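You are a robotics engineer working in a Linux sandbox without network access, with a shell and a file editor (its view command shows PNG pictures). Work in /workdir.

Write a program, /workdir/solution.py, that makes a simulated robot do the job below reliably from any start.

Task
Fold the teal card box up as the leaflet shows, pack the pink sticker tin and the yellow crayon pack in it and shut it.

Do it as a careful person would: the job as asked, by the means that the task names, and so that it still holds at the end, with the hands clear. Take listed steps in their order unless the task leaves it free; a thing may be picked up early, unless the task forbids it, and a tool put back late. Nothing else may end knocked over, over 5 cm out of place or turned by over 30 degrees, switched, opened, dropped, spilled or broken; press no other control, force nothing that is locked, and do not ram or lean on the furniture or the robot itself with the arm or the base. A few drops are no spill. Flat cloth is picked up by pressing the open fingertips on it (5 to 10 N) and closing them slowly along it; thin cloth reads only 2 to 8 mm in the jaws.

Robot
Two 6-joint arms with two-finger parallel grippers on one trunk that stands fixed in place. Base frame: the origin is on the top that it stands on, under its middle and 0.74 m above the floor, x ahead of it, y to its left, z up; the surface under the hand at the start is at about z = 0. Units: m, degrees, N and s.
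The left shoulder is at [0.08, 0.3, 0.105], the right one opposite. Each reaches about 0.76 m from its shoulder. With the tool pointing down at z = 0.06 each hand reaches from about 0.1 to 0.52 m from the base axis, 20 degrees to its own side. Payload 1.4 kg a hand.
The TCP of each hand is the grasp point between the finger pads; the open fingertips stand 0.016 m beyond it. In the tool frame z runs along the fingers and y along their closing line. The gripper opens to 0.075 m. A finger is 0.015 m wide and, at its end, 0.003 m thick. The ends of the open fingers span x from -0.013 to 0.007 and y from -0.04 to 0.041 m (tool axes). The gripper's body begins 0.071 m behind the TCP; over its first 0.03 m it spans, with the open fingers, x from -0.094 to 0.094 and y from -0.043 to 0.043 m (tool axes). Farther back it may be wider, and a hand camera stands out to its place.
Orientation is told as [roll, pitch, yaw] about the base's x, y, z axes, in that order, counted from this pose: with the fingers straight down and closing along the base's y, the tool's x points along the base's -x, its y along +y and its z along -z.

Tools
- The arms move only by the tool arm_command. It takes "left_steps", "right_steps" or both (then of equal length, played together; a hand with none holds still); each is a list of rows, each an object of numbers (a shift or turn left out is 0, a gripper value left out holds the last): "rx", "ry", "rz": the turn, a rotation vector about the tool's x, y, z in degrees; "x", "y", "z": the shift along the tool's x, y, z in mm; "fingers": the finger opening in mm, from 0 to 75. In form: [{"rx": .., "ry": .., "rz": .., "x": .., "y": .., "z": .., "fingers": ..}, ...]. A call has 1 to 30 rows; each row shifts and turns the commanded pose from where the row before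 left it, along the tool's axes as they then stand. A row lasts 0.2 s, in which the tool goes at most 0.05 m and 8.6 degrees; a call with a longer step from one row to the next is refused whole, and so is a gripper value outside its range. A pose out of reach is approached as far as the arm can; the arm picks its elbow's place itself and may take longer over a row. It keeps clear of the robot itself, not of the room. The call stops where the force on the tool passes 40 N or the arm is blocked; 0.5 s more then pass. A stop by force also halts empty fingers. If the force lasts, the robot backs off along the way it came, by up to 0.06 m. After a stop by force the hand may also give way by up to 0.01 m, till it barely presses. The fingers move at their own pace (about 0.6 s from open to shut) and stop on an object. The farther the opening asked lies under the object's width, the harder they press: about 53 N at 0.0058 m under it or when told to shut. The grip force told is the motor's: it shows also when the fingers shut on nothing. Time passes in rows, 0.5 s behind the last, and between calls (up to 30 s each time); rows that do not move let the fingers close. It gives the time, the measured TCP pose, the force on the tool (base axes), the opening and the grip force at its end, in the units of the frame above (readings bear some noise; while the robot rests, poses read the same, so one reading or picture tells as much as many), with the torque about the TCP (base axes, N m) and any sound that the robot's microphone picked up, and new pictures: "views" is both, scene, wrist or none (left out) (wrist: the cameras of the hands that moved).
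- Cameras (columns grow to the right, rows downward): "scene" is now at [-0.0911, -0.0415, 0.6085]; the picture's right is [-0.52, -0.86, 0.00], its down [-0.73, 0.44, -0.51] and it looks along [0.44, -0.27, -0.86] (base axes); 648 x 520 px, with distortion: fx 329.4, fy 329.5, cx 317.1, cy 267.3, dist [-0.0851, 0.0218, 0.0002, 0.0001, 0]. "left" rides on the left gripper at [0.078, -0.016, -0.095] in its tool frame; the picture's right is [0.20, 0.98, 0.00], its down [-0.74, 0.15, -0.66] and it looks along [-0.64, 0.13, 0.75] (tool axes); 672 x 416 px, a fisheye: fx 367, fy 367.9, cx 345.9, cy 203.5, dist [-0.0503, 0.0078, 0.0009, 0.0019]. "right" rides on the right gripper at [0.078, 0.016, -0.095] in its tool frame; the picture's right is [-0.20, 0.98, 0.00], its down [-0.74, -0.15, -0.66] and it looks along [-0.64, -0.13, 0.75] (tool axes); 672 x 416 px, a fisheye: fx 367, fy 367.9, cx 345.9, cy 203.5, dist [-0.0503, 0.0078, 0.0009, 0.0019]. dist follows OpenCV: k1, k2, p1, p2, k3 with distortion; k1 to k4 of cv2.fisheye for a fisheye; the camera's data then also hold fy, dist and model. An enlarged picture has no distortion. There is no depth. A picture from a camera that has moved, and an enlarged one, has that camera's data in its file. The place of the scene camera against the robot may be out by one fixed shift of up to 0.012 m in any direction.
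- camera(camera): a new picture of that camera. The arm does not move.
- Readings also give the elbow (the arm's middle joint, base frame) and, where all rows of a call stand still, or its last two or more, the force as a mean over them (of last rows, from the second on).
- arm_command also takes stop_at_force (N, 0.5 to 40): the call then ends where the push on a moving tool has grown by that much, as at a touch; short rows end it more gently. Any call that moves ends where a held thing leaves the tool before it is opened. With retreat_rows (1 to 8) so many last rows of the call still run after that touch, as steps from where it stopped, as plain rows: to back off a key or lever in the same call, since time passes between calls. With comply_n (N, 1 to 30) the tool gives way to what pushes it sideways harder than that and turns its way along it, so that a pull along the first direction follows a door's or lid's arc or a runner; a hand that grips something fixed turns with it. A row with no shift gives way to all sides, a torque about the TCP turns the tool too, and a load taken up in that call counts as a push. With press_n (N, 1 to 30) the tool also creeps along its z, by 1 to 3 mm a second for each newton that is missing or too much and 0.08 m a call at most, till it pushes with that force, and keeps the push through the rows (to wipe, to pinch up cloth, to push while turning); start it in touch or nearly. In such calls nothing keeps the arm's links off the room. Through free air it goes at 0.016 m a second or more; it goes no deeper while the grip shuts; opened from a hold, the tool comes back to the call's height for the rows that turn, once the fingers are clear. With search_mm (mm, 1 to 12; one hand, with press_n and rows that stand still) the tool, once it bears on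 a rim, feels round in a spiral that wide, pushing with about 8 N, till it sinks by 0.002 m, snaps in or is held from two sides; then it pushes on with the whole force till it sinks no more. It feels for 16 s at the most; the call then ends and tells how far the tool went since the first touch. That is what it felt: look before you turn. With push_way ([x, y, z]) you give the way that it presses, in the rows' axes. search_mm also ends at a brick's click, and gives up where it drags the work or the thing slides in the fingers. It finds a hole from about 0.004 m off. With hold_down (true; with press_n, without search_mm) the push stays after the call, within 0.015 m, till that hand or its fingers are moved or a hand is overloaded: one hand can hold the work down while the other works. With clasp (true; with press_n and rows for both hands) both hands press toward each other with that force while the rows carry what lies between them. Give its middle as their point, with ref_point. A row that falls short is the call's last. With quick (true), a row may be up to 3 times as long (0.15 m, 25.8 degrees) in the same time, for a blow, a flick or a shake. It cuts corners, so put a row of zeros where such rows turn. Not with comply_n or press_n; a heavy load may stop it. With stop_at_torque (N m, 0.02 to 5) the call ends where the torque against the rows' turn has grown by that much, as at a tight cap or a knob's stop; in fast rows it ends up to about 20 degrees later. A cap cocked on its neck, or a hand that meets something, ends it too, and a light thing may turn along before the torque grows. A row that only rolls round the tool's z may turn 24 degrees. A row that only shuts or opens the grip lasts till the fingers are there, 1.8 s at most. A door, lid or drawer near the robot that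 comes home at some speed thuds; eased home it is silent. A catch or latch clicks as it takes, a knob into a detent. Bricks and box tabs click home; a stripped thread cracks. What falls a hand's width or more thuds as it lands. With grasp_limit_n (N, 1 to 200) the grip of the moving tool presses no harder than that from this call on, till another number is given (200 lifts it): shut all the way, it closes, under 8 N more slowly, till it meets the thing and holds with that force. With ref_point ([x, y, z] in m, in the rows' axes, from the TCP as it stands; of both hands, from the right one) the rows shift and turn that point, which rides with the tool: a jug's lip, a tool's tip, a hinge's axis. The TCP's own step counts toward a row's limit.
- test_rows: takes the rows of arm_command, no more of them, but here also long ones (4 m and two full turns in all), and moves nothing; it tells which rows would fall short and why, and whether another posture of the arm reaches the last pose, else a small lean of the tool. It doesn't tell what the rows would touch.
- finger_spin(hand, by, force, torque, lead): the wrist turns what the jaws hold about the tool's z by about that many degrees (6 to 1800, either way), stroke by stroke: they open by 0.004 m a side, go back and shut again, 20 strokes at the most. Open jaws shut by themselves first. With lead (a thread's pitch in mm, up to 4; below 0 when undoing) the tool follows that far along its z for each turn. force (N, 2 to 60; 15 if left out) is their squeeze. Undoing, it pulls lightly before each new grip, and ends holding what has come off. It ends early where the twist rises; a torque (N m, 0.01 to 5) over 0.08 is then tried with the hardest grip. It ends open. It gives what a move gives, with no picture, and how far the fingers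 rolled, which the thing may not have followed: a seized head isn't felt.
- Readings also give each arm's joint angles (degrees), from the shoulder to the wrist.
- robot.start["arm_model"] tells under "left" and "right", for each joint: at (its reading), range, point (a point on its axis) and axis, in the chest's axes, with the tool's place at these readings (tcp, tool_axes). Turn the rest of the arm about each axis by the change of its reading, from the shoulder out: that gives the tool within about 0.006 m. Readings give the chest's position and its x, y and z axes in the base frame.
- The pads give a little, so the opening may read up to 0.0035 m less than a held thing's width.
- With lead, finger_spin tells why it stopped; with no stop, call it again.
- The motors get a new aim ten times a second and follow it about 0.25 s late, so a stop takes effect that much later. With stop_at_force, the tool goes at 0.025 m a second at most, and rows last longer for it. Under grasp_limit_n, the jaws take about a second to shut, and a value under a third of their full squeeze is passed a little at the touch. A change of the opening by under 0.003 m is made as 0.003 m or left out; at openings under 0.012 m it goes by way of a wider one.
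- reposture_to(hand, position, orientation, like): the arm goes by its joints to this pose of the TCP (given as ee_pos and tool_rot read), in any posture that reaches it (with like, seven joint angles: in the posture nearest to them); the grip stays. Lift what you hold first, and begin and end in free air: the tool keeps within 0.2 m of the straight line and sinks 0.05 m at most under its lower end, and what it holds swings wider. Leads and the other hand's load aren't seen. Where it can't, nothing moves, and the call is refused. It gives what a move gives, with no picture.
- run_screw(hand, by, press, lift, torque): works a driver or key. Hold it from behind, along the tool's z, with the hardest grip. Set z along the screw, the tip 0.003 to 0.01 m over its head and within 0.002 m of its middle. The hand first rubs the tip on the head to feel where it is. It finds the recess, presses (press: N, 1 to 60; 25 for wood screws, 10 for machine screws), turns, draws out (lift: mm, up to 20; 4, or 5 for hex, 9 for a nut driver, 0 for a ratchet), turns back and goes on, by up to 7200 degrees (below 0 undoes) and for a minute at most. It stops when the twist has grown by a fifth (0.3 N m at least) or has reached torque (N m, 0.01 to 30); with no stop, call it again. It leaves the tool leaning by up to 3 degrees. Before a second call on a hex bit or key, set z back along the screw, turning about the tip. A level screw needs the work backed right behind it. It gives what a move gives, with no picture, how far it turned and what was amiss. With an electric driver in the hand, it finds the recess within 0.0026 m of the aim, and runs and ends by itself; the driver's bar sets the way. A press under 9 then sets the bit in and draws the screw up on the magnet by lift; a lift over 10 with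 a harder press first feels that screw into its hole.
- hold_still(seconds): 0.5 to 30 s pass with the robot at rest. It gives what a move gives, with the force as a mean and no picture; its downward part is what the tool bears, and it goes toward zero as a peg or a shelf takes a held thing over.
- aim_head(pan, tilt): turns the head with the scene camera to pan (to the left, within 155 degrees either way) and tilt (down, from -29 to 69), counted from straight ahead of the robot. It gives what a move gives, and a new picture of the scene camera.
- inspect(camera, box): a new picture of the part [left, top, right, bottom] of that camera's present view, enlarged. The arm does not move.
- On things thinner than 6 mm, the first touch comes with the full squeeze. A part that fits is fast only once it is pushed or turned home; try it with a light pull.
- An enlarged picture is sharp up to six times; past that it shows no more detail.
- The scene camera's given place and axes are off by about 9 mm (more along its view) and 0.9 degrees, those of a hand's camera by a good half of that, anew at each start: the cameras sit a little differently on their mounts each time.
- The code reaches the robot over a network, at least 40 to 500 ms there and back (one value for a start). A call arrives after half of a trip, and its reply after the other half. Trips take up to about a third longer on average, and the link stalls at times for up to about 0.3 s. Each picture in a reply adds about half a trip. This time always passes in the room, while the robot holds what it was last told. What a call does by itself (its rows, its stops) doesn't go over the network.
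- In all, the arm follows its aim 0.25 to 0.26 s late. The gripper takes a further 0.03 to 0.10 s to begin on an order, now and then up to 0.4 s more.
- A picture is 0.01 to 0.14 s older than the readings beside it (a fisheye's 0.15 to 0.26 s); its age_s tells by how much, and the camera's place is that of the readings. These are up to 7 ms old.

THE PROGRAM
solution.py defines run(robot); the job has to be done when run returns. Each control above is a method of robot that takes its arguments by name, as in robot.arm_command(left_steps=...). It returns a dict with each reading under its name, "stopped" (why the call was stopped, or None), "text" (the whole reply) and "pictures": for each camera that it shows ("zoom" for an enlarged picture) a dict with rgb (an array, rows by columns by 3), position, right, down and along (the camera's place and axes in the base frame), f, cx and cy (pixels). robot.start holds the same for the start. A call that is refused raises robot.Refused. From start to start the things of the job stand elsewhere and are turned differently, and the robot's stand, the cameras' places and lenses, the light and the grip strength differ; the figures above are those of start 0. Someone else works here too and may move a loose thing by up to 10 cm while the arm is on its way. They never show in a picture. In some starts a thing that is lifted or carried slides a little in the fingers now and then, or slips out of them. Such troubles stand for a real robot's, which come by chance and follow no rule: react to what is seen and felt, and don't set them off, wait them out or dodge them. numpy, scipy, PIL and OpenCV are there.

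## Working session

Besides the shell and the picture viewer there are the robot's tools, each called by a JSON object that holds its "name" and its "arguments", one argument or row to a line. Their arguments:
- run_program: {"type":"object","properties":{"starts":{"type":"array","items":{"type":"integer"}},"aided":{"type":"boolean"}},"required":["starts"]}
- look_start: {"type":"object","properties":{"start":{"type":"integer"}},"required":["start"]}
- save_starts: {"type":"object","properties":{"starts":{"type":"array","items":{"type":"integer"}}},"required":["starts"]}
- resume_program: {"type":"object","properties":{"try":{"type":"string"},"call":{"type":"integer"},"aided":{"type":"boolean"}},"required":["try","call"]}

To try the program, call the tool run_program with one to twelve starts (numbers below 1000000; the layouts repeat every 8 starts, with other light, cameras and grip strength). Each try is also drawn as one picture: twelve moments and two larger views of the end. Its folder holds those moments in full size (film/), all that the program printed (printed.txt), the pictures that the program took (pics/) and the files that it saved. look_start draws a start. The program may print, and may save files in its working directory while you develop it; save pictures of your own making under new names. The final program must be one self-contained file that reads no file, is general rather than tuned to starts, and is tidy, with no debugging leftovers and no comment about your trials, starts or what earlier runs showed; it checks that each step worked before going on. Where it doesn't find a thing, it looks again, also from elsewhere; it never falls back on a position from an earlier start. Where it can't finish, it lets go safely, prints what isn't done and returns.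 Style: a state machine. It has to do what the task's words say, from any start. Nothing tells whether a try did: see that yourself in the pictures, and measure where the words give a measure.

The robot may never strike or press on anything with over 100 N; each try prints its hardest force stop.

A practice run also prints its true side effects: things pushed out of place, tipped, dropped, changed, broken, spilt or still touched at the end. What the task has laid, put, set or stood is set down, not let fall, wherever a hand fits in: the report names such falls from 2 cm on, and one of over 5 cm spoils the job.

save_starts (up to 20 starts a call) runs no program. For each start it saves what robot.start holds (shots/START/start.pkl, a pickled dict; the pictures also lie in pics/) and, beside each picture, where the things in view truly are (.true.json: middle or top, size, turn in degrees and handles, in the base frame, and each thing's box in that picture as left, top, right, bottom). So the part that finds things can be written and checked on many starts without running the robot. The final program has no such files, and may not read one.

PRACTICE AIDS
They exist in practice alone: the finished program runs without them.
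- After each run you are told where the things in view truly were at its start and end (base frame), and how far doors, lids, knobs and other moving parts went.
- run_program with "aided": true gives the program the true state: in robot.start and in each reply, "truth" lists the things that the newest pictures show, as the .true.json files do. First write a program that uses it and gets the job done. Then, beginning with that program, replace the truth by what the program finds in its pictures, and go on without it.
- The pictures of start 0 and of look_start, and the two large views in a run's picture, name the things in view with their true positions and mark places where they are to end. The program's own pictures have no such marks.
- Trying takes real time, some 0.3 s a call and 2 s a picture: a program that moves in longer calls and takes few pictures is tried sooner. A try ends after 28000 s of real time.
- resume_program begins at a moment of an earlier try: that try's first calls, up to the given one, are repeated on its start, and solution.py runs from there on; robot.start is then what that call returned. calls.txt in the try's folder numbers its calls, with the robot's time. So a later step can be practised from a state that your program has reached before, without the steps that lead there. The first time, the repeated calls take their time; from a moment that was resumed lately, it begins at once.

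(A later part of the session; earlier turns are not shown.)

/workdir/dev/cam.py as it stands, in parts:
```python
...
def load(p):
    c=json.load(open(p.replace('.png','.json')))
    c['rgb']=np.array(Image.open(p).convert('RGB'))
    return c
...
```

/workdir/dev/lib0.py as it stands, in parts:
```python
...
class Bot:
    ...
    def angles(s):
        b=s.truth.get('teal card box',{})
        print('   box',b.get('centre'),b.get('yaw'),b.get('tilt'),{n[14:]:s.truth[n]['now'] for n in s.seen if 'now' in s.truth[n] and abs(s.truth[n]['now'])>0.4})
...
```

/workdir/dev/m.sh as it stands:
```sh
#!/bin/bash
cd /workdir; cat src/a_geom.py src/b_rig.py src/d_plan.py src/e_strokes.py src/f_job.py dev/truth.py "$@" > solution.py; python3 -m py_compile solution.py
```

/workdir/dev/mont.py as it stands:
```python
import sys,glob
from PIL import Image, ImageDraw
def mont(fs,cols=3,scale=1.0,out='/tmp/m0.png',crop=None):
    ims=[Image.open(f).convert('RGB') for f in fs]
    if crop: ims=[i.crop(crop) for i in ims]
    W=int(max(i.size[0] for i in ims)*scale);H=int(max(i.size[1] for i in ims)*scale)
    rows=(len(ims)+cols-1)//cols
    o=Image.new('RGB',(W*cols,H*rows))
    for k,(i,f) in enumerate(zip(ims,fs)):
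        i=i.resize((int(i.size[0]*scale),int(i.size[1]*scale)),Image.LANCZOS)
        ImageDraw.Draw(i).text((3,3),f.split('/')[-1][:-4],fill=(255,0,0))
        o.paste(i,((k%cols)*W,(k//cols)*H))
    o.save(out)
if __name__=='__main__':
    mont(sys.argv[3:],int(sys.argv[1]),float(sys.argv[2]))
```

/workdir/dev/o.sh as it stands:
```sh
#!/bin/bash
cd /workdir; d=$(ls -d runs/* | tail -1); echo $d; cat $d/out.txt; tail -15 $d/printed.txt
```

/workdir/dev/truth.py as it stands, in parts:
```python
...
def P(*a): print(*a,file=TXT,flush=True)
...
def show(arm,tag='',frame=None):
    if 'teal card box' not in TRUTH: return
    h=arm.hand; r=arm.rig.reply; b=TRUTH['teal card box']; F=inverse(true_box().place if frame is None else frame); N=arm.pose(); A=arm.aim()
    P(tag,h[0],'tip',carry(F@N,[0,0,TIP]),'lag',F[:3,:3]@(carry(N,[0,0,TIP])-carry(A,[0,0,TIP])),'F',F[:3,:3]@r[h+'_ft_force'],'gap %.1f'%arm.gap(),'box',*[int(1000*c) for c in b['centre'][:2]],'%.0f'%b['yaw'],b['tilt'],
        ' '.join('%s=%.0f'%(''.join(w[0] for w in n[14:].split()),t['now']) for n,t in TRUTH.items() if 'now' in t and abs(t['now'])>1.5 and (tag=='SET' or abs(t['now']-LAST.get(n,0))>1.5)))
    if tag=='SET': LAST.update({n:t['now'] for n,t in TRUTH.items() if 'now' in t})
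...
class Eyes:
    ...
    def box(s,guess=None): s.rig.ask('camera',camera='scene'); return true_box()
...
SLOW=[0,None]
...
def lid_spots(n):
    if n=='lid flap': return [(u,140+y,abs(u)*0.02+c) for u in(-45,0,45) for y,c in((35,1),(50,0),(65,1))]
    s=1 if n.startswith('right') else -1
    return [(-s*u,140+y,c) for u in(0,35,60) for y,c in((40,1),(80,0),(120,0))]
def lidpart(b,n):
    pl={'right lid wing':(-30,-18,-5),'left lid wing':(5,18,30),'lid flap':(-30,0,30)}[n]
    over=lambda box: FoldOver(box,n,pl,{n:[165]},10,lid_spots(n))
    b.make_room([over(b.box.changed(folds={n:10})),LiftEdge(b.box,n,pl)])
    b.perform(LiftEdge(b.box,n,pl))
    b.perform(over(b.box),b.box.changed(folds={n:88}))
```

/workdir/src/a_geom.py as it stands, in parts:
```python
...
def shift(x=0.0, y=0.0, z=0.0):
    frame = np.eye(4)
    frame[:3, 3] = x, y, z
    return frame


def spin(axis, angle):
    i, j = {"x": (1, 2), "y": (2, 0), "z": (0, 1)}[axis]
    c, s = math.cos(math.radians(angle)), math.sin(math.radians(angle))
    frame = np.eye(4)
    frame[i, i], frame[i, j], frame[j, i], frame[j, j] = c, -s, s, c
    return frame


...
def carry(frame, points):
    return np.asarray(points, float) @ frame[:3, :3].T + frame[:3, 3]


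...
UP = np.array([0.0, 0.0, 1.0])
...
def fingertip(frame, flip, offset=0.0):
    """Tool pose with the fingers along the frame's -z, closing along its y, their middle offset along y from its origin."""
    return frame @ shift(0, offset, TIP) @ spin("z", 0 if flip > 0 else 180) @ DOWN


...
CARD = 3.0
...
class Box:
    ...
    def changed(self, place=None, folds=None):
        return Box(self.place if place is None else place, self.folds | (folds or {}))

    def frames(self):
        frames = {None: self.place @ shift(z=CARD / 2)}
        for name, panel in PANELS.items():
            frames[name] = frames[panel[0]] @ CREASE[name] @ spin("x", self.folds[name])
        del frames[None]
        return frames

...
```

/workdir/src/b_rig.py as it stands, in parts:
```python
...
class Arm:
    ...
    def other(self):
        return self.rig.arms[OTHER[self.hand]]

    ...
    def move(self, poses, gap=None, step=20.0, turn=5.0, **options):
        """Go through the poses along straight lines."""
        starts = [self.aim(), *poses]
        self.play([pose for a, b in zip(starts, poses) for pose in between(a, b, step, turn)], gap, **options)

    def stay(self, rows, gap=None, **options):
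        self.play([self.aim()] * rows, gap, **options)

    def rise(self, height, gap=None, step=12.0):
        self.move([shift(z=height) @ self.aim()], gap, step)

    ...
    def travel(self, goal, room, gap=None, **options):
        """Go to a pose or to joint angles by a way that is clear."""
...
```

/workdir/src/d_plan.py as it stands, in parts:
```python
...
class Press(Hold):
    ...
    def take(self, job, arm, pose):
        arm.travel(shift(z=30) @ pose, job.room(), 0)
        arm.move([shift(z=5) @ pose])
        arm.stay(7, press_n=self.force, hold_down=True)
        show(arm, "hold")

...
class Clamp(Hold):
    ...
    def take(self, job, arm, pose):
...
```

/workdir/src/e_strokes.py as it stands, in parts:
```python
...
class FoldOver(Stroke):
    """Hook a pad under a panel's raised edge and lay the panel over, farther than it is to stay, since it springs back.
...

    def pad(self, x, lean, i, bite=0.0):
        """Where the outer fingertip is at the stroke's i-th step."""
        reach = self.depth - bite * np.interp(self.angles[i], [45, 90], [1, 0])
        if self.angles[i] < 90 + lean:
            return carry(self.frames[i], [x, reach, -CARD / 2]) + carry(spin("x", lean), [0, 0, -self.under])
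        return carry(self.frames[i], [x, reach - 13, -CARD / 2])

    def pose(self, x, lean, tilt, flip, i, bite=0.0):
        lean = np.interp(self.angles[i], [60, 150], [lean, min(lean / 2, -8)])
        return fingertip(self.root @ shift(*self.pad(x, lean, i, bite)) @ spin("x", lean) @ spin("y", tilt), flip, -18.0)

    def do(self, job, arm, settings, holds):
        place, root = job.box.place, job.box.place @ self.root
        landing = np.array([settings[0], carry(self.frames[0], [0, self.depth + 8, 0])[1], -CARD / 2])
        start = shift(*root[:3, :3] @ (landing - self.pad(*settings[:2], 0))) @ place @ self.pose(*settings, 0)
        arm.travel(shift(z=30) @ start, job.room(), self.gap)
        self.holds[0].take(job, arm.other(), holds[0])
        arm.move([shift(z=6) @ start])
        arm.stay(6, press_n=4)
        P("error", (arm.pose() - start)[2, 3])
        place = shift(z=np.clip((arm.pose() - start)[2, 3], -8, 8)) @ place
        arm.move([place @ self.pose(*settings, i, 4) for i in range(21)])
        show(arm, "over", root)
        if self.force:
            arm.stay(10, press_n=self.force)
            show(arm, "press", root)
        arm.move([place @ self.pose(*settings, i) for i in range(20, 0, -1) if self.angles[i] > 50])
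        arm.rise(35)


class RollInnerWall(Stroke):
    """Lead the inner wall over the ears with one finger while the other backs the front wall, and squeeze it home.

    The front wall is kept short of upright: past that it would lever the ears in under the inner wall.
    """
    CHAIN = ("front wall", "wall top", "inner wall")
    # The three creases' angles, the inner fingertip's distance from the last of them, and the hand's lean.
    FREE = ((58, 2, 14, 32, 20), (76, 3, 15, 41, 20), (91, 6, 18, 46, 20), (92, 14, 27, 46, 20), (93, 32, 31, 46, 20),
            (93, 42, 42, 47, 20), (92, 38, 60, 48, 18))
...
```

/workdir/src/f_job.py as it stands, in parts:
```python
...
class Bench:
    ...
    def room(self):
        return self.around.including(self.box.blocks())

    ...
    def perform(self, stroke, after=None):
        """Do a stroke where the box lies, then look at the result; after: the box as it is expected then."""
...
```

```bash
cd /workdir && dev/o.sh | cut -c1-190 | head -60
```

```text
runs/046_start6
SET l tip [ 91.9 350.1 237.7] lag [0. 0. 0.] F [ 0.8 -0.5 -1.1] gap 74.5 box 280 45 21 0 rlw=12 rbe=84 lbe=82 rs=89 wt=88 fw=90 iw=91 ls=89
[ 30.  -30.1 100.3  74.8   0.1   0.4]
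-- FoldOver 15.9 left (-18, -30, 0, -1) [array([-35., 180.,   3.])] call 1
hold r tip [-36.6 180.7   2.9] lag [-1.5  0.8 -0.1] F [-0.3 -3.8 18.2] gap 0.0 box 280 45 21 0 rfe=90
error -1.9690788927449212
  .0 l tip [109.9 235.    9.8] lag [ 1.   0.2 -3.6] F [-2.  -0.1 -0.8] gap 35.4 box 280 45 21 0 rfe=90
      q [ 14.2  23.6 106.9  78.6  -3.5 -96.1] other F [0.5, -3.8, 18.1]
  .2 l tip [105.7 235.2  19.2] lag [ 2.   0.4 -4.9] F [-0.2  0.4 -1.7] gap 35.7 box 280 45 21 0 rlw=16 rfe=90
      q [ 14.1  22.  106.8  80.3  -3.4 -96. ] other F [1.5, -4.0, 17.7]
  .4 l tip [102.8 235.2  26.1] lag [ 6.6  0.4 -7.4] F [ 3.8  0.6 -1.6] gap 35.7 box 280 45 21 0 rlw=25 rfe=90
      q [ 14.   19.7 107.8  80.5  -3.4 -96.3] other F [1.0, -4.4, 18.3]
  .6 l tip [101.2 235.   27.6] lag [ 14.8   0.2 -10.8] F [ 5.8  0.4 -0.3] gap 36.0 box 280 45 21 0 rlw=28 rfe=90
      q [ 13.7  16.4 110.4  78.3  -3.2 -97. ] other F [1.6, -5.0, 19.8]
  .8 l tip [ 98.9 235.1  29.6] lag [ 21.    0.3 -12.3] F [ 7.3  1.7 -1.1] gap 36.0 box 280 45 21 0 rlw=32 rfe=90
      q [ 13.2  12.  113.8  75.5  -2.7 -97.9] other F [0.8, -5.1, 17.5]
  .10 l tip [ 97.1 234.2  29. ] lag [ 29.3   0.3 -13.6] F [ 8.8 -0.2  1.5] gap 36.0 box 280 46 21 0 rlw=33 rfe=90
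      q [ 12.9   7.  118.2  71.4  -2.3 -99. ] other F [1.0, -5.4, 19.4]
  .12 l tip [ 96.7 234.2  27. ] lag [ 38.6   0.3 -13. ] F [10.   1.5  1.7] gap 36.0 box 280 46 21 0 rlw=32 rfe=90
      q [ 12.6   2.7 122.2  67.3  -2.  -99.8] other F [-0.1, -4.5, 19.0]
  .14 l tip [ 96.9 234.7  23.2] lag [ 47.5   0.8 -11.7] F [11.2  2.   3.3] gap 36.4 box 280 46 21 0 rlw=29 rfe=90
      q [  11.8   -1.2  126.3   63.1   -1.  -100.9] other F [0.7, -4.9, 17.6]
  .16 l tip [ 98.8 234.7  16.7] lag [ 53.    2.3 -11.1] F [11.3  2.1  1.8] gap 36.4 box 276 46 21 0 rlw=22 rfe=90
      q [  11.1   -4.9  130.7   58.7    0.1 -102. ] other F [-0.8, -6.4, 17.6]
  .18 l tip [100.7 234.   10.7] lag [58.3  2.2 -8.7] F [12.2  2.4  2.8] gap 36.7 box 274 46 21 0 rlw=16 rfe=90
      q [  10.5   -6.8  133.7   55.4    0.8 -103.4] other F [-2.2, -8.3, 17.1]
  .20 l tip [101.5 234.8   6. ] lag [59.5  2.5 -9. ] F [10.4  3.9  2.5] gap 36.7 box 273 45 21 0 rlw=11 rfe=90
      q [  10.4   -6.6  134.7   54.1    0.9 -103.5] other F [-2.0, -7.8, 18.6]
over l tip [-20.5   7.9   4.5] lag [-2.5 59.5 -9. ] F [-3.9 10.4  2.5] gap 36.7 box 273 45 21 0 rlw=11 rfe=90
press l tip [-21.4   4.9  -1. ] lag [-3.3 56.7 -4.1] F [-3.4 10.9  9.6] gap 36.7 box 272 45 21 0 rlw=6 rfe=90
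  .0 l tip [100.2 234.9  13. ] lag [55.6  3.  -6.4] F [10.5  1.7  1.2] gap 36.4 box 272 45 21 0 rlw=18 rfe=90
      q [  10.5   -7.   133.3   56.6    0.9 -103.1] other F [-0.8, -3.9, 19.6]
  .2 l tip [ 97.7 234.9  21.4] lag [47.8  3.  -6.4] F [8.  3.3 1.3] gap 36.4 box 272 45 21 0 rlw=28 rfe=90
      q [  10.9   -5.5  130.2   60.8    0.3 -102.3] other F [-1.6, -5.4, 20.1]
  .4 l tip [ 96.1 235.   26.6] lag [38.9  3.  -8.3] F [5.3 1.8 1.3] gap 36.0 box 272 45 21 0 rlw=33 rfe=90
      q [  11.7   -1.7  126.    65.5   -0.6 -100.8] other F [-1.9, -6.3, 19.5]
  .6 l tip [ 94.9 234.8  31. ] lag [29.   2.9 -8.9] F [ 3.6  1.7 -1.3] gap 36.0 box 272 45 21 0 rlw=37 rfe=90
      q [  12.1    2.3  121.9   70.1   -1.2 -100.1] other F [-1.8, -5.6, 20.1]
  .8 l tip [ 94.6 235.2  34.2] lag [19.1  3.2 -8.4] F [ 0.9  0.1 -2.2] gap 36.0 box 272 45 21 0 rlw=39 rfe=90
      q [ 12.7   7.  117.6  74.6  -1.8 -98.9] other F [-0.4, -5.4, 19.0]
  .10 l tip [ 89.8 232.2  40.6] lag [ 4.4  0.3 -2. ] F [-1.3 -0.   0.6] gap 35.4 box 272 45 21 0 rlw=16 rfe=90
      q [ 12.9  11.4 113.4  80.2  -3.1 -97.6] other F [-1.0, -5.3, 20.2]
  .12 l tip [ 95.4 231.9  41.2] lag [ 0.6 -0.   0.9] F [-0.4  0.   0.3] gap 35.4 box 272 45 21 0 rlw=16 rfe=90
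      q [ 13.3  15.9 109.3  83.2  -3.4 -96.6] other F [-1.8, -5.6, 18.0]
  .14 l tip [105.6 232.3  36.3] lag [-0.3  0.4  0.1] F [-1.5 -0.5 -0.8] gap 35.4 box 272 45 21 0 rlw=16 rfe=90
      q [ 13.8  19.6 106.3  83.8  -3.4 -96.2] other F [-0.7, -6.0, 19.4]
  .0 l tip [105.6 231.2  58.8] lag [ 0.1  0.2 -0.7] F [-0.5 -0.5 -0.8] gap 35.4 box 272 46 21 0 rlw=16 rfe=90
      q [ 13.8  18.1 102.9  88.8  -3.4 -96.2] other F [-0.3, -4.5, 19.9]
  .2 l tip [110.8 230.9  65.1] lag [ 5.2 -0.1 -6.1] F [ 0.5 -0.8 -0.6] gap 35.4 box 272 46 21 0 rlw=16 rfe=90
      q [ 13.8  17.  101.9  88.9  -3.3 -96.2] other F [-0.9, -5.2, 19.2]
  .0 r tip [-33.5 179.    5.2] lag [ -5.6   2.9 -10.3] F [-2.5 -2.4  2.5] gap 0.0 box 272 46 21 0 rlw=16 rfe=90
      q [72.8 42.4 71.8 44.8  0.4 53.5] other F [0.4, -0.3, -1.1]
  .2 r tip [-29.2 177.8  12.9] lag [ -0.3   1.2 -15.2] F [-2.9 -2.2 -1. ] gap 0.0 box 273 46 21 0 rlw=16 rfe=90
      q [72.8 42.6 69.6 46.9 -1.1 53.4] other F [0.2, 0.5, -1.1]
SET l tip [ 98.  344.3 237.6] lag [-0.3 -1.8 -0.9] F [0.2 0.2 0.6] gap 35.4 box 273 46 21 0 rlw=16 rbe=84 lbe=82 rs=89 wt=88 fw=90 iw=91 ls=89 rfe=90
```

```bash
cd /workdir && ls runs/046_start6/pics/*.png && python3 dev/mont.py 2 1 $(ls runs/046_start6/pics/*left.png | head -4)
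```

```text
runs/046_start6/pics/400_scene.png
runs/046_start6/pics/411_left.png
runs/046_start6/pics/414_left.png
runs/046_start6/pics/417_left.png
runs/046_start6/pics/420_left.png
runs/046_start6/pics/427_left.png
runs/046_start6/pics/430_left.png
runs/046_start6/pics/433_left.png
runs/046_start6/pics/437_left.png
runs/046_start6/pics/440_left.png
runs/046_start6/pics/443_right.png
runs/046_start6/pics/448_scene.png
```

View /tmp/m0.png

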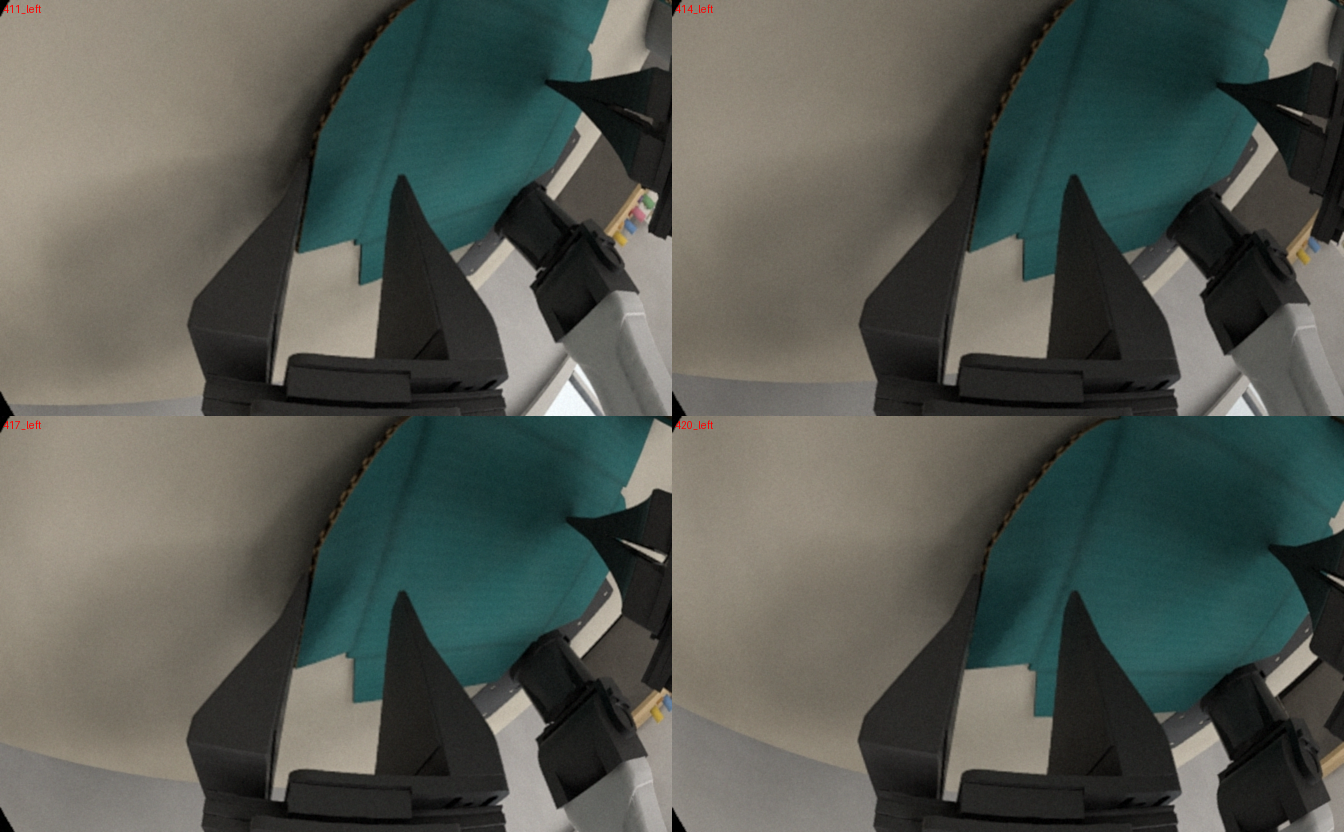

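```bash
cd /workdir && python3 - <<'E'
import re
s=open('src/e_strokes.py').read()
a=s.index('    def pad(self, x, lean, i, bite=0.0):'); b=s.index('class RollInnerWall')
s=s[:a]+'''    def pad(self, x, lean, i, bite=0.0):
        """Where the outer fingertip is aimed at the stroke's i-th step.

        The edge sticks to the pad, so the hand has to take it over the top of its arc: it aims a little high, and in by bite.
        """
        angle = self.angles[i]
        aim = bite * np.array([0, -np.interp(angle, [90, 130], [1, 0]), np.interp(angle + -lean, [40, 70, 100, 120], [0, 0.4, 0.4, 0])])
        if angle < 90 + lean:
            return carry(self.frames[i], [x, self.depth, -CARD / 2]) + carry(spin("x", lean), aim - self.under * UP)
        return carry(self.frames[i], [x, self.depth - 13, -CARD / 2]) + carry(spin("x", lean), aim)

    def pose(self, x, lean, tilt, flip, i, bite=0.0):
        lean = np.interp(self.angles[i], [85, 155], [lean, min(lean / 2, -8)])
        return fingertip(self.root @ shift(*self.pad(x, lean, i, bite)) @ spin("x", lean) @ spin("y", tilt), flip, -18.0)

    def do(self, job, arm, settings, holds):
        place, root = job.box.place, job.box.place @ self.root
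        landing = np.array([settings[0], carry(self.frames[0], [0, self.depth + 8, 0])[1], -CARD / 2])
        start = shift(*root[:3, :3] @ (landing - self.pad(*settings[:2], 0))) @ place @ self.pose(*settings, 0)
        arm.travel(shift(z=30) @ start, job.room(), self.gap)
        self.holds[0].take(job, arm.other(), holds[0])
        arm.move([shift(z=6) @ start])
        arm.stay(6, press_n=4)
        P("error", (arm.pose() - start)[2, 3])
        level = shift(z=np.clip((arm.pose() - start)[2, 3], -8, 8) + 2)
        place, start = level @ place, level @ start
        arm.move([shift(*root[:3, 1] * -reach) @ start for reach in (10, 19)] + [place @ self.pose(*settings, i, 8) for i in range(21)])
        show(arm, "over", root)
        if self.force:
            arm.stay(10, press_n=self.force)
            show(arm, "press", root)
        arm.move([place @ self.pose(*settings, i) for i in range(20, 0, -1) if self.angles[i] > 50])
        arm.rise(35)


'''+s[b:]
open('src/e_strokes.py','w').write(s)
E
cat > /tmp/x.py <<'E'
def main(b):
    n='right lid wing'
    SLOW[0]=3
    b.perform(FoldOver(b.box,n,(-30,-18,-5),{n:[165]},10,lid_spots(n)),b.box.changed(folds={n:88}))
    SLOW[0]=0
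    for n in 'left lid wing','lid flap': lidpart(b,n)
E
dev/m.sh /tmp/x.py
```

```text
(no output)
```

{"name": "resume_program", "arguments": {
  "try": "045_start6",
  "call": 340,
  "aided": true
}}

```text
start 6: the program ran to its end; ended at 749 s after 25 calls; force stops 0; side effects: mail box lid is still touched; picture: runs/047_start6/film.png
truly, at the start (base frame, m): teal card box middle [0.214, -0.122, 0.002], turned 1.0 degrees; pink sticker tin middle [0.169, -0.439, 0.009], turned 30.0 degrees; teal card box inside top [0.214, -0.12, 0.003], turned 1.0 degrees; yellow crayon pack middle [0.328, -0.404, 0.008], turned 32.0 degrees; teal card box right lid wing middle [0.321, 0.099, 0.002], turned to 0.0 degrees (shut 90.0, open 0.0); teal card box lid flap middle [0.211, 0.196, 0.002], turned to 0.0 degrees (shut 90.0, open 0.0); teal card box lid middle [0.212, 0.095, 0.002], turned to 0.0 degrees (shut 90.0, open 0.0); teal card box right back ear middle [0.334, -0.013, 0.002], turned to 0.0 degrees (shut 90.0, open 0.0); card box leaflet middle [0.515, -0.027, 0.133], turned -98.0 degrees; teal card box left lid wing middle [0.102, 0.097, 0.002], turned to 0.0 degrees (shut 90.0, open 0.0); teal card box back wall middle [0.213, -0.011, 0.002], turned to -0.0 degrees (shut 90.0, open 0.0); teal card box inner wall middle [0.216, -0.297, 0.002], turned to -0.0 degrees (shut 90.0, open 0.0); teal card box wall top middle [0.216, -0.265, 0.002], turned to -0.0 degrees (shut 90.0, open 0.0); teal card box left front ear middle [0.095, -0.231, 0.002], turned to -0.0 degrees (shut 90.0, open 0.0); teal card box right side middle [0.335, -0.12, 0.002], turned to -0.0 degrees (shut 90.0, open 0.0); teal card box front wall middle [0.215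, -0.232, 0.002], turned to -0.0 degrees (shut 90.0, open 0.0)
truly, at the end (base frame, m): teal card box middle [0.28, 0.045, 0.002], turned 21.0 degrees; pink sticker tin middle [0.169, -0.439, 0.009], turned 30.0 degrees; teal card box inside top [0.279, 0.047, 0.003], turned 21.0 degrees; yellow crayon pack middle [0.328, -0.404, 0.008], turned 32.0 degrees; teal card box lid middle [0.202, 0.247, 0.001], turned to 0.1 degrees (shut 90.0, open 0.0); teal card box right lid wing middle [0.302, 0.29, 0.007], turned to 14.1 degrees (shut 90.0, open 0.0); teal card box back wall middle [0.24, 0.149, 0.002], turned to -0.1 degrees (shut 90.0, open 0.0); teal card box left lid wing middle [0.099, 0.211, 0.002], turned to 0.3 degrees (shut 90.0, open 0.0); teal card box left back ear middle [0.192, 0.1, 0.031], turned to 81.5 degrees (shut 90.0, open 0.0); teal card box right back ear middle [0.309, 0.144, 0.031], turned to 84.0 degrees (shut 90.0, open 0.0); teal card box lid flap middle [0.166, 0.341, 0.002], turned to 0.2 degrees (shut 90.0, open 0.0); teal card box left side middle [0.194, 0.012, 0.031], turned to 89.1 degrees (shut 90.0, open 0.0); teal card box right side middle [0.366, 0.079, 0.031], turned to 89.1 degrees (shut 90.0, open 0.0); teal card box inner wall middle [0.307, -0.024, 0.031], turned to 91.2 degrees (shut 90.0, open 0.0); teal card box wall top middle [0.308, -0.028, 0.06], turned to 88.0 degrees (shut 90.0, open 0.0); teal card box front wall middle [0.309, -0.031, 0.031], turned to 89.5 degrees (shut 90.0, open 0.0)
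truly, parts that move: teal card box right lid wing turns from 90 (shut) to 0 (open) degrees: 0 at the start, 0 to 14.1 on the way, 14.1 at the end; teal card box lid flap turns from 90 (shut) to 0 (open) degrees: 0 at the start, 0 to 0.2 on the way, 0.2 at the end; teal card box lid turns from 90 (shut) to 0 (open) degrees: 0 at the start, 0 to 0.1 on the way, 0.1 at the end; teal card box right back ear turns from 90 (shut) to 0 (open) degrees: 0 at the start, 0 to 84 on the way, 84 at the end; teal card box left lid wing turns from 90 (shut) to 0 (open) degrees: 0 at the start, 0 to 0.3 on the way, 0.3 at the end; teal card box back wall turns from 90 (shut) to 0 (open) degrees: -0 at the start, -0.1 to -0 on the way, -0.1 at the end; teal card box inner wall turns from 90 (shut) to 0 (open) degrees: -0 at the start, -0 to 91.2 on the way, 91.2 at the end; teal card box wall top turns from 90 (shut) to 0 (open) degrees: -0 at the start, -0 to 88.1 on the way, 88 at the end
```

```bash
cd /workdir && dev/o.sh | cut -c1-190 | head -70
```

```text
runs/047_start6
SET l tip [ 91.9 350.1 237.7] lag [0. 0. 0.] F [ 0.8 -0.5 -1.1] gap 74.5 box 280 45 21 0 rlw=12 rbe=84 lbe=82 rs=89 wt=88 fw=90 iw=91 ls=89
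-- FoldOver 15.9 left (-18, -30, 0, -1) [array([-35., 180.,   3.])] call 1
hold r tip [-36.5 180.6   3. ] lag [-1.4  0.6 -0.1] F [-0.4 -3.9 18. ] gap 0.0 box 280 45 21 0 
error -1.9541137324570066
  .0 l tip [108.9 235.3  10.7] lag [ 1.5  0.5 -3.9] F [-0.2  0.8  0.8] gap 35.4 box 280 45 21 0 
  .3 l tip [101.2 235.2  30.9] lag [-0.2  0.4 -3.9] F [ 1.4  0.1 -0.4] gap 35.4 box 280 45 21 0 rlw=14
  .6 l tip [ 87.4 235.5  45.7] lag [-0.5  0.7 -3.3] F [ 2.1  0.6 -1.1] gap 35.4 box 280 45 21 0 rlw=14
  .9 l tip [ 71.  235.4  47.1] lag [-1.3  0.6 -3.8] F [ 1.6  0.  -0.3] gap 35.4 box 280 45 21 0 rlw=14
  .12 l tip [ 57.3 235.3  43.7] lag [-1.7  0.5 -3.1] F [ 3.  -0.8 -0.5] gap 35.4 box 280 45 21 0 rlw=14
  .15 l tip [ 47.3 235.8  34. ] lag [-2.1  1.  -3.8] F [ 2.5  1.1 -0.3] gap 35.4 box 280 45 21 0 rlw=14
  .18 l tip [ 39.1 235.8  22.5] lag [-0.4  1.  -3.4] F [ 2.   0.4 -0.2] gap 35.4 box 280 45 21 0 rlw=14
  .21 l tip [ 34.4 236.1  14.1] lag [-1.   1.3 -2.9] F [1.2 0.7 0.3] gap 35.4 box 280 45 21 0 rlw=14
over l tip [-19.3 -52.6  12.6] lag [-1.3 -1.  -2.9] F [-0.7  1.2  0.3] gap 35.4 box 280 45 21 0 rlw=14
press l tip [-18.6 -52.8   5.3] lag [-0.6 -1.1  0. ] F [-2.2  0.5  9.5] gap 35.4 box 280 45 21 0 rlw=14
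  .0 l tip [ 39.6 235.3  22.9] lag [ 0.1  0.5 -2.9] F [-1.2 -0.6  0.9] gap 35.4 box 280 45 21 0 rlw=14
  .3 l tip [ 50.4 235.5  35. ] lag [ 0.4  0.7 -2.6] F [-2.9  0.2 -0.9] gap 35.4 box 280 45 21 0 rlw=14
  .6 l tip [ 64.1 235.3  42. ] lag [ 0.5  0.5 -2.5] F [-2.3 -0.4 -1.3] gap 35.4 box 280 45 21 0 rlw=14
  .9 l tip [ 79.2 235.9  43.7] lag [ 0.7  1.1 -1.9] F [-0.8  0.9 -0.6] gap 35.4 box 280 45 21 0 rlw=14
  .12 l tip [ 93.2 236.1  40.5] lag [-0.   1.3 -1.7] F [-1.7 -0.3 -1.2] gap 35.4 box 280 45 21 0 rlw=14
  .15 l tip [ 97.2 235.7  37.1] lag [-1.3  0.9 -1.1] F [-2.2  0.4 -0.6] gap 35.4 box 280 45 21 0 rlw=14
Traceback (most recent call last):
  File "solution.py", line 1040, in run
    try: main(begin(robot))
         ~~~~^^^^^^^^^^^^^^
  File "solution.py", line 1092, in main
    b.perform(FoldOver(b.box,n,(-30,-18,-5),{n:[165]},10,lid_spots(n)),b.box.changed(folds={n:88}))
    ~~~~~~~~~^^^^^^^^^^^^^^^^^^^^^^^^^^^^^^^^^^^^^^^^^^^^^^^^^^^^^^^^^^^^^^^^^^^^^^^^^^^^^^^^^^^^^^
  File "solution.py", line 929, in perform
    stroke.do(self, arm, settings, holds)
    ~~~~~~~~~^^^^^^^^^^^^^^^^^^^^^^^^^^^^
  File "solution.py", line 748, in do
    arm.rise(35)
    ~~~~~~~~^^^^
  File "solution.py", line 429, in rise
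    self.move([shift(z=height) @ self.aim()], gap, step)
    ~~~~~~~~~^^^^^^^^^^^^^^^^^^^^^^^^^^^^^^^^^^^^^^^^^^^
  File "solution.py", line 423, in move
    self.play([pose for a, b in zip(starts, poses) for pose in between(a, b, step, turn)], gap, **options)
    ~~~~~~~~~^^^^^^^^^^^^^^^^^^^^^^^^^^^^^^^^^^^^^^^^^^^^^^^^^^^^^^^^^^^^^^^^^^^^^^^^^^^^^^^^^^^^^^^^^^^^^
  File "solution.py", line 1066, in play
    if not n or len(poses)<=n or 'press_n' in k or SLOW[1]: return _play(s,poses,gaps,**k)
                                                                   ~~~~~^^^^^^^^^^^^^^^^^^
  File "solution.py", line 411, in play
    raise Hitch(f"{self.hand} arm: {trouble}")
<run_path>.Hitch: left arm: row 3 (row 3: joint 4 at its end (1 is at the shoulder); short by 0.004 m and 0.0 degrees)
```

```bash
cd /workdir && cat dev/cam.py dev/vis0.py; cat runs/046_start6/pics/411_left.json; echo; cat runs/046_start6/pics/400_scene.json; echo; for d in runs/*; do echo $d $(ls $d/pics/*.png 2>/dev/null | sed 's/.*_//' | sort | uniq -c | tr '\n' ' '); done
```

```text
import numpy as np, cv2, json
from PIL import Image
def load(p):
    c=json.load(open(p.replace('.png','.json')))
    c['rgb']=np.array(Image.open(p).convert('RGB'))
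    return c
def project(c,P):
    P=np.asarray(P,float)
    d=P-np.array(c['position'])
    x=d@np.array(c['right']);y=d@np.array(c['down']);z=d@np.array(c['along'])
    k=c.get('dist'); f=c['f']; fy=c.get('fy',f)
    if c.get('model')=='fisheye':
        r=np.hypot(x,y)+1e-12; t=np.arctan2(r,z); t2=t*t
        td=t*(1+t2*(k[0]+t2*(k[1]+t2*(k[2]+t2*k[3]))))
        a,b=x/r*td,y/r*td
        bad=t>1.35
    else:
        bad=z<0.02
        z=np.maximum(z,0.02); a,b=x/z,y/z
        if k is not None:
            r2=a*a+b*b; s=1+r2*(k[0]+r2*(k[1]+r2*k[4]))
            a,b=a*s+2*k[2]*a*b+k[3]*(r2+2*a*a), b*s+k[2]*(r2+2*b*b)+2*k[3]*a*b
    uv=np.stack([a*f+c['cx'],b*fy+c['cy']],-1)
    uv[bad]=-1e4
    return uv
def topview(c,x0=-0.15,x1=0.75,y0=-0.75,y1=0.65,res=0.002,z=0.0):
    X,Y=np.meshgrid(np.arange(x1,x0,-res),np.arange(y1,y0,-res),indexing='ij')
    uv=project(c,np.stack([X,Y,np.full_like(X,z)],-1)).astype(np.float32)
    return cv2.remap(c['rgb'],uv[...,0],uv[...,1],cv2.INTER_LINEAR)
import numpy as np, cv2
from scipy.spatial.transform import Rotation as Rot
from cam import *
HALF=np.array([[0,-204],[32.2,-204],[34.2,-207],[65.6,-207],[67.2,-204],[85,-204],[87.7,-141.4],[92,-141.4],[93.8,-139.2],[136.5,-139.2],[146.3,-119],[146.3,-79.7],[148.2,-79.5],[148.2,79.5],[146.3,79.6],[146.3,118.7],[136.3,138.8],[93.9,138.8],[90.4,140.7],[86.8,141.1],[86.9,146.6],[96.2,148.8],[106.2,155.6],[115.9,166.9],[125.9,182.6],[135.8,201.9],[135.8,267.6],[87,287.1],[86.8,294.4],[81.3,294.8],[70,343.7],[0,343.7]])/1000
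OUT=np.vstack([HALF,(HALF*[-1,1])[::-1]])
def samples(poly,step=0.004):
    P=[];N=[]
    for a,b in zip(poly,np.roll(poly,-1,0)):
        L=np.linalg.norm(b-a)
        if L<0.006: continue
        n=max(1,int(L/step)); t=(np.arange(n)+.5)/n; d=(b-a)/L
        P.append(a+np.outer(t,b-a)); N.append(np.tile([d[1],-d[0]],(n,1)))
    return np.vstack(P),np.vstack(N)
def teal(rgb):
    f=cv2.GaussianBlur(rgb.astype(np.float32),(0,0),0.8)
    m=(f[...,1]+f[...,2])/2
    return (m-f[...,0])/(m+f[...,0]+12), f.mean(2)
def moved(c,x):
    R=Rot.from_rotvec(x[:3]).as_matrix(); d=dict(c)
    for k in('right','down','along'): d[k]=R@np.array(c[k])
    d['position']=np.array(c['position'])+x[3:6]
    return d
def bil(im,uv): 
    return cv2.remap(im,uv[...,0].astype(np.float32),uv[...,1].astype(np.float32),cv2.INTER_LINEAR,borderMode=cv2.BORDER_CONSTANT,borderValue=float('nan'))
def fitcam(c,box,x=None,sig=(0.07,0.02),spans=(50,35,25,16,10,7,5,4,3)):
    T,Bn=teal(c['rgb']); p,n=samples(OUT); a=np.radians(box[2]); R=np.array([[np.cos(a),-np.sin(a)],[np.sin(a),np.cos(a)]])
    P=np.c_[p@R.T+box[:2],np.full(len(p),0.003)]; N=np.c_[n@R.T,np.zeros(len(p))]
    x=np.zeros(6) if x is None else x.copy(); W0=np.r_[[1/sig[0]]*3,[1/sig[1]]*3]
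    lit=np.nanmedian(Bn[(T<0.05)&(Bn>np.percentile(Bn,60))])
    gm=((Bn<0.48*lit)&(T<0.12)).astype(np.uint8); gm=cv2.morphologyEx(gm,cv2.MORPH_OPEN,np.ones((9,9))); gm=cv2.dilate(gm,np.ones((7,7))).astype(np.float32)
    for s in spans:
        cc=moved(c,x); uv=project(cc,P); tn=project(cc,P+0.001*np.cross([0,0,1],N))-uv
        nn=np.stack([tn[:,1],-tn[:,0]],1); nn/=np.linalg.norm(nn,axis=1,keepdims=True)+1e-9
        nn*=np.sign(((project(cc,P+0.001*N)-uv)*nn).sum(1))[:,None]
        t=np.arange(-s-2,s+2.1,0.5); q=uv[:,None]+nn[:,None]*t[None,:,None]
        v=bil(T,q); g=bil(gm,q)
        hit=(v[:,:-1]>0.17)&(v[:,1:]<=0.17)&(g[:,1:]<0.5)
        pos=t[:-1]+0.5*(v[:,:-1]-0.17)/(v[:,:-1]-v[:,1:]+1e-9)
        d=np.where(hit,np.abs(pos),1e9); k=d.argmin(1); ok=d.min(1)<s; e=pos[np.arange(len(k)),k]
        tgt=uv+nn*e[:,None]
        for it in range(4):
            f=lambda x:((project(moved(c,x),P[ok])-tgt[ok])*nn[ok]).sum(1)
            r=f(x); J=np.stack([(f(x+np.eye(6)[i]*1e-5)-r)/1e-5 for i in range(6)],1)
            w=1/(1+(r/(0.25*s))**2)/(max(s*0.5,2))**2
            x=x-np.linalg.solve((J.T*w)@J+np.diag(W0**2),(J.T*w)@r+W0**2*x)
    r=f(x); C=np.linalg.inv((J.T*w)@J+np.diag(W0**2))
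    return x,int((np.abs(r)<1.5).sum()),float(np.median(np.abs(r))),C,project(moved(c,x),P)
{"position": [0.3958, 0.2481, 0.1099], "right": [-0.752, -0.5042, 0.4245], "down": [-0.1328, 0.7468, 0.6516], "along": [-0.6457, 0.4336, -0.6286], "f": 367.0, "cx": 345.9, "cy": 203.5, "fy": 367.9, "dist": [-0.0503, 0.0078, 0.0009, 0.0019], "model": "fisheye", "age_s": 0.197}
{"position": [-0.0947, -0.0238, 0.5993], "right": [-0.3429, -0.9394, 0.0], "down": [-0.8583, 0.3133, -0.4064], "along": [0.3817, -0.1393, -0.9137], "f": 354.0, "cx": 317.1, "cy": 267.3, "fy": 354.0, "dist": [-0.0851, 0.0218, 0.0002, 0.0001, 0], "model": "radial", "age_s": 0.027}
runs/002_start0 1 left.png 1 right.png 3 scene.png 6 zoom.png
runs/003_start6 1 left.png 1 right.png 8 scene.png 6 zoom.png
runs/004_start6 1 left.png 1 right.png 2 scene.png 7 zoom.png
runs/005_start6 1 left.png 1 right.png 3 scene.png 7 zoom.png
runs/006_start6 1 left.png 1 right.png 1 scene.png 2 zoom.png
runs/007_start6 2 right.png 1 scene.png
runs/008_start6 3 right.png 1 scene.png
runs/009_start6 1 right.png 1 scene.png
runs/010_start6 15 left.png 15 right.png 2 scene.png 8 zoom.png
runs/011_start6 1 left.png 3 right.png 3 scene.png
runs/012_start6 1 left.png 4 right.png 3 scene.png
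runs/013_start6 1 right.png 1 scene.png
runs/014_start6 1 left.png 4 right.png 8 scene.png
runs/015_start6 8 scene.png
runs/016_start6 1 left.png 1 right.png 4 scene.png
runs/017_start6 1 scene.png
runs/018_start6 1 scene.png
runs/019_start6 4 scene.png
runs/020_start6 6 scene.png
runs/021_start6 1 left.png 1 right.png 2 scene.png
runs/022_start6 1 left.png 1 right.png 2 scene.png
runs/023_start6 6 scene.png
runs/024_start6 1 left.png 4 scene.png 2 zoom.png
runs/025_start6 6 scene.png
runs/026_start6 4 scene.png
runs/027_start6 7 scene.png
runs/028_start6 3 scene.png
runs/029_start6 6 right.png 2 scene.png
runs/030_start6 2 scene.png
runs/031_start6 5 scene.png
runs/032_start6 2 scene.png
runs/033_start6 2 scene.png
runs/034_start6 2 scene.png
runs/035_start6 2 scene.png
runs/036_start6 3 scene.png
runs/037_start6 4 scene.png 1 zoom.png
runs/038_start6 3 scene.png
runs/039_start6 3 scene.png
runs/040_start6 2 left.png 2 right.png 1 scene.png
runs/041_start6 11 scene.png
runs/042_start6 1 scene.png
runs/043_start6 2 scene.png
runs/044_start6 4 scene.png
runs/045_start6 2 scene.png
runs/046_start6 9 left.png 1 right.png 2 scene.png
runs/047_start6 1 scene.png
```

```bash
cd /workdir && python3 - <<'E'
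import pickle,json
s=pickle.load(open('shots/6/start.pkl','rb'))
for k,v in s.items():
    if k=='pictures':
        for c,p in v.items(): print(c,{a:(b.shape if a=='rgb' else b) for a,b in p.items()})
    elif k not in('text','truth','arm_model'): print(k,v)
E
ls shots/6 shots/6/pics; head -c 900 shots/6/pics/000_scene.true.json
```

```text
stopped None
time_s 0.0
left_ee_pos [0.3996, 0.2978, 0.1127]
left_tool_rot [-0.1, -0.3, 0.1]
left_ft_force [1.3, 0.8, -0.1]
left_ft_torque [0.0, -0.01, -0.02]
left_finger_gap 0.0751
left_gripper_force 0.1
left_joint angles [0.3, 24.7, 0.0, 77.2, 77.8, 89.9, 0.4]
left_elbow [0.19, 0.2989, 0.3453]
right_ee_pos [0.0861, -0.6386, 0.1311]
right_tool_rot [-0.4, 0.1, -0.1]
right_ft_force [0.1, 0.5, 0.1]
right_ft_torque [-0.01, -0.02, 0.03]
right_finger_gap 0.0751
right_gripper_force 0.1
right_joint angles [-78.2, 15.8, 0.0, 85.2, 78.6, 90.2, -78.0]
right_elbow [0.079, -0.3902, 0.3592]
chest position [0.0001, 0.0, 0.1048]
chest axes [[1.0, 0.0, 0.0], [0.0, 1.0, 0.0], [0.0, 0.0, 1.0]]
head pan, tilt [-29.6, 65.2]
scene {'position': array([-0.0984, -0.035 ,  0.6003]), 'right': array([-0.4945, -0.8691,  0.    ]), 'down': array([-0.7889,  0.4489, -0.4197]), 'along': array([ 0.3648, -0.2076, -0.9077]), 'f': 354.0, 'cx': 317.1, 'cy': 267.3, 'fy': 354.0, 'dist': array([-0.0851,  0.0218,  0.0002,  0.0001,  0.    ]), 'model': 'radial', 'age_s': 0.038, 'rgb': (520, 648, 3)}
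right {'position': array([ 0.0079, -0.621 ,  0.2256]), 'right': array([ 0.2064,  0.9784, -0.0054]), 'down': array([ 0.7391, -0.1523,  0.6561]), 'along': array([ 0.6412, -0.1394, -0.7546]), 'f': 367.0, 'cx': 345.9, 'cy': 203.5, 'fy': 367.9, 'dist': array([-0.0503,  0.0078,  0.0009,  0.0019]), 'model': 'fisheye', 'age_s': 0.182, 'rgb': (416, 672, 3)}
left {'position': array([0.3218, 0.2817, 0.2063]), 'right': array([-0.2034,  0.9791, -0.0011]), 'down': array([0.7345, 0.1534, 0.661 ]), 'along': array([ 0.6473,  0.1336, -0.7504]), 'f': 367.0, 'cx': 345.9, 'cy': 203.5, 'fy': 367.9, 'dist': array([-0.0503,  0.0078,  0.0009,  0.0019]), 'model': 'fisheye', 'age_s': 0.206, 'rgb': (416, 672, 3)}
shots/6:
pics
start.pkl

shots/6/pics:
000_left.json
000_left.png
000_left.true.json
000_right.json
000_right.png
000_right.true.json
000_scene.json
000_scene.png
000_scene.true.json
{"time_s": 0.0, "things": [{"name": "teal card box", "centre": [0.214, -0.122, 0.002], "size": [0.183, 0.163, 0.003], "yaw": 1.0, "tilt": 0, "foot_top_z": [0.0, 0.003], "box": [223, 201, 345, 316]}, {"name": "pink sticker tin", "centre": [0.169, -0.439, 0.009], "size": [0.085, 0.054, 0.017], "yaw": 30.0, "tilt": 0, "foot_top_z": [0.0, 0.017], "box": [408, 179, 441, 208]}, {"name": "teal card box inside", "top": [0.214, -0.12, 0.003], "size": [0.156, 0.126], "yaw": 1.0}, {"name": "yellow crayon pack", "centre": [0.328, -0.404, 0.008], "size": [0.1, 0.05, 0.016], "yaw": 32.0, "tilt": 0, "foot_top_z": [0.0, 0.016], "box": [347, 135, 400, 172]}, {"name": "teal card box right lid wing", "centre": [0.321, 0.099, 0.002], "handles": [[0.341, 0.114, 0.002]], "moves": "turns", "axis": [0.01, -1.0, 0.0], "pivot": [0.299, 0.096, 0.002], "now": 0.0, "shut_open": [90.0, 0.0], "box": [126, 248, 194, 29
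```

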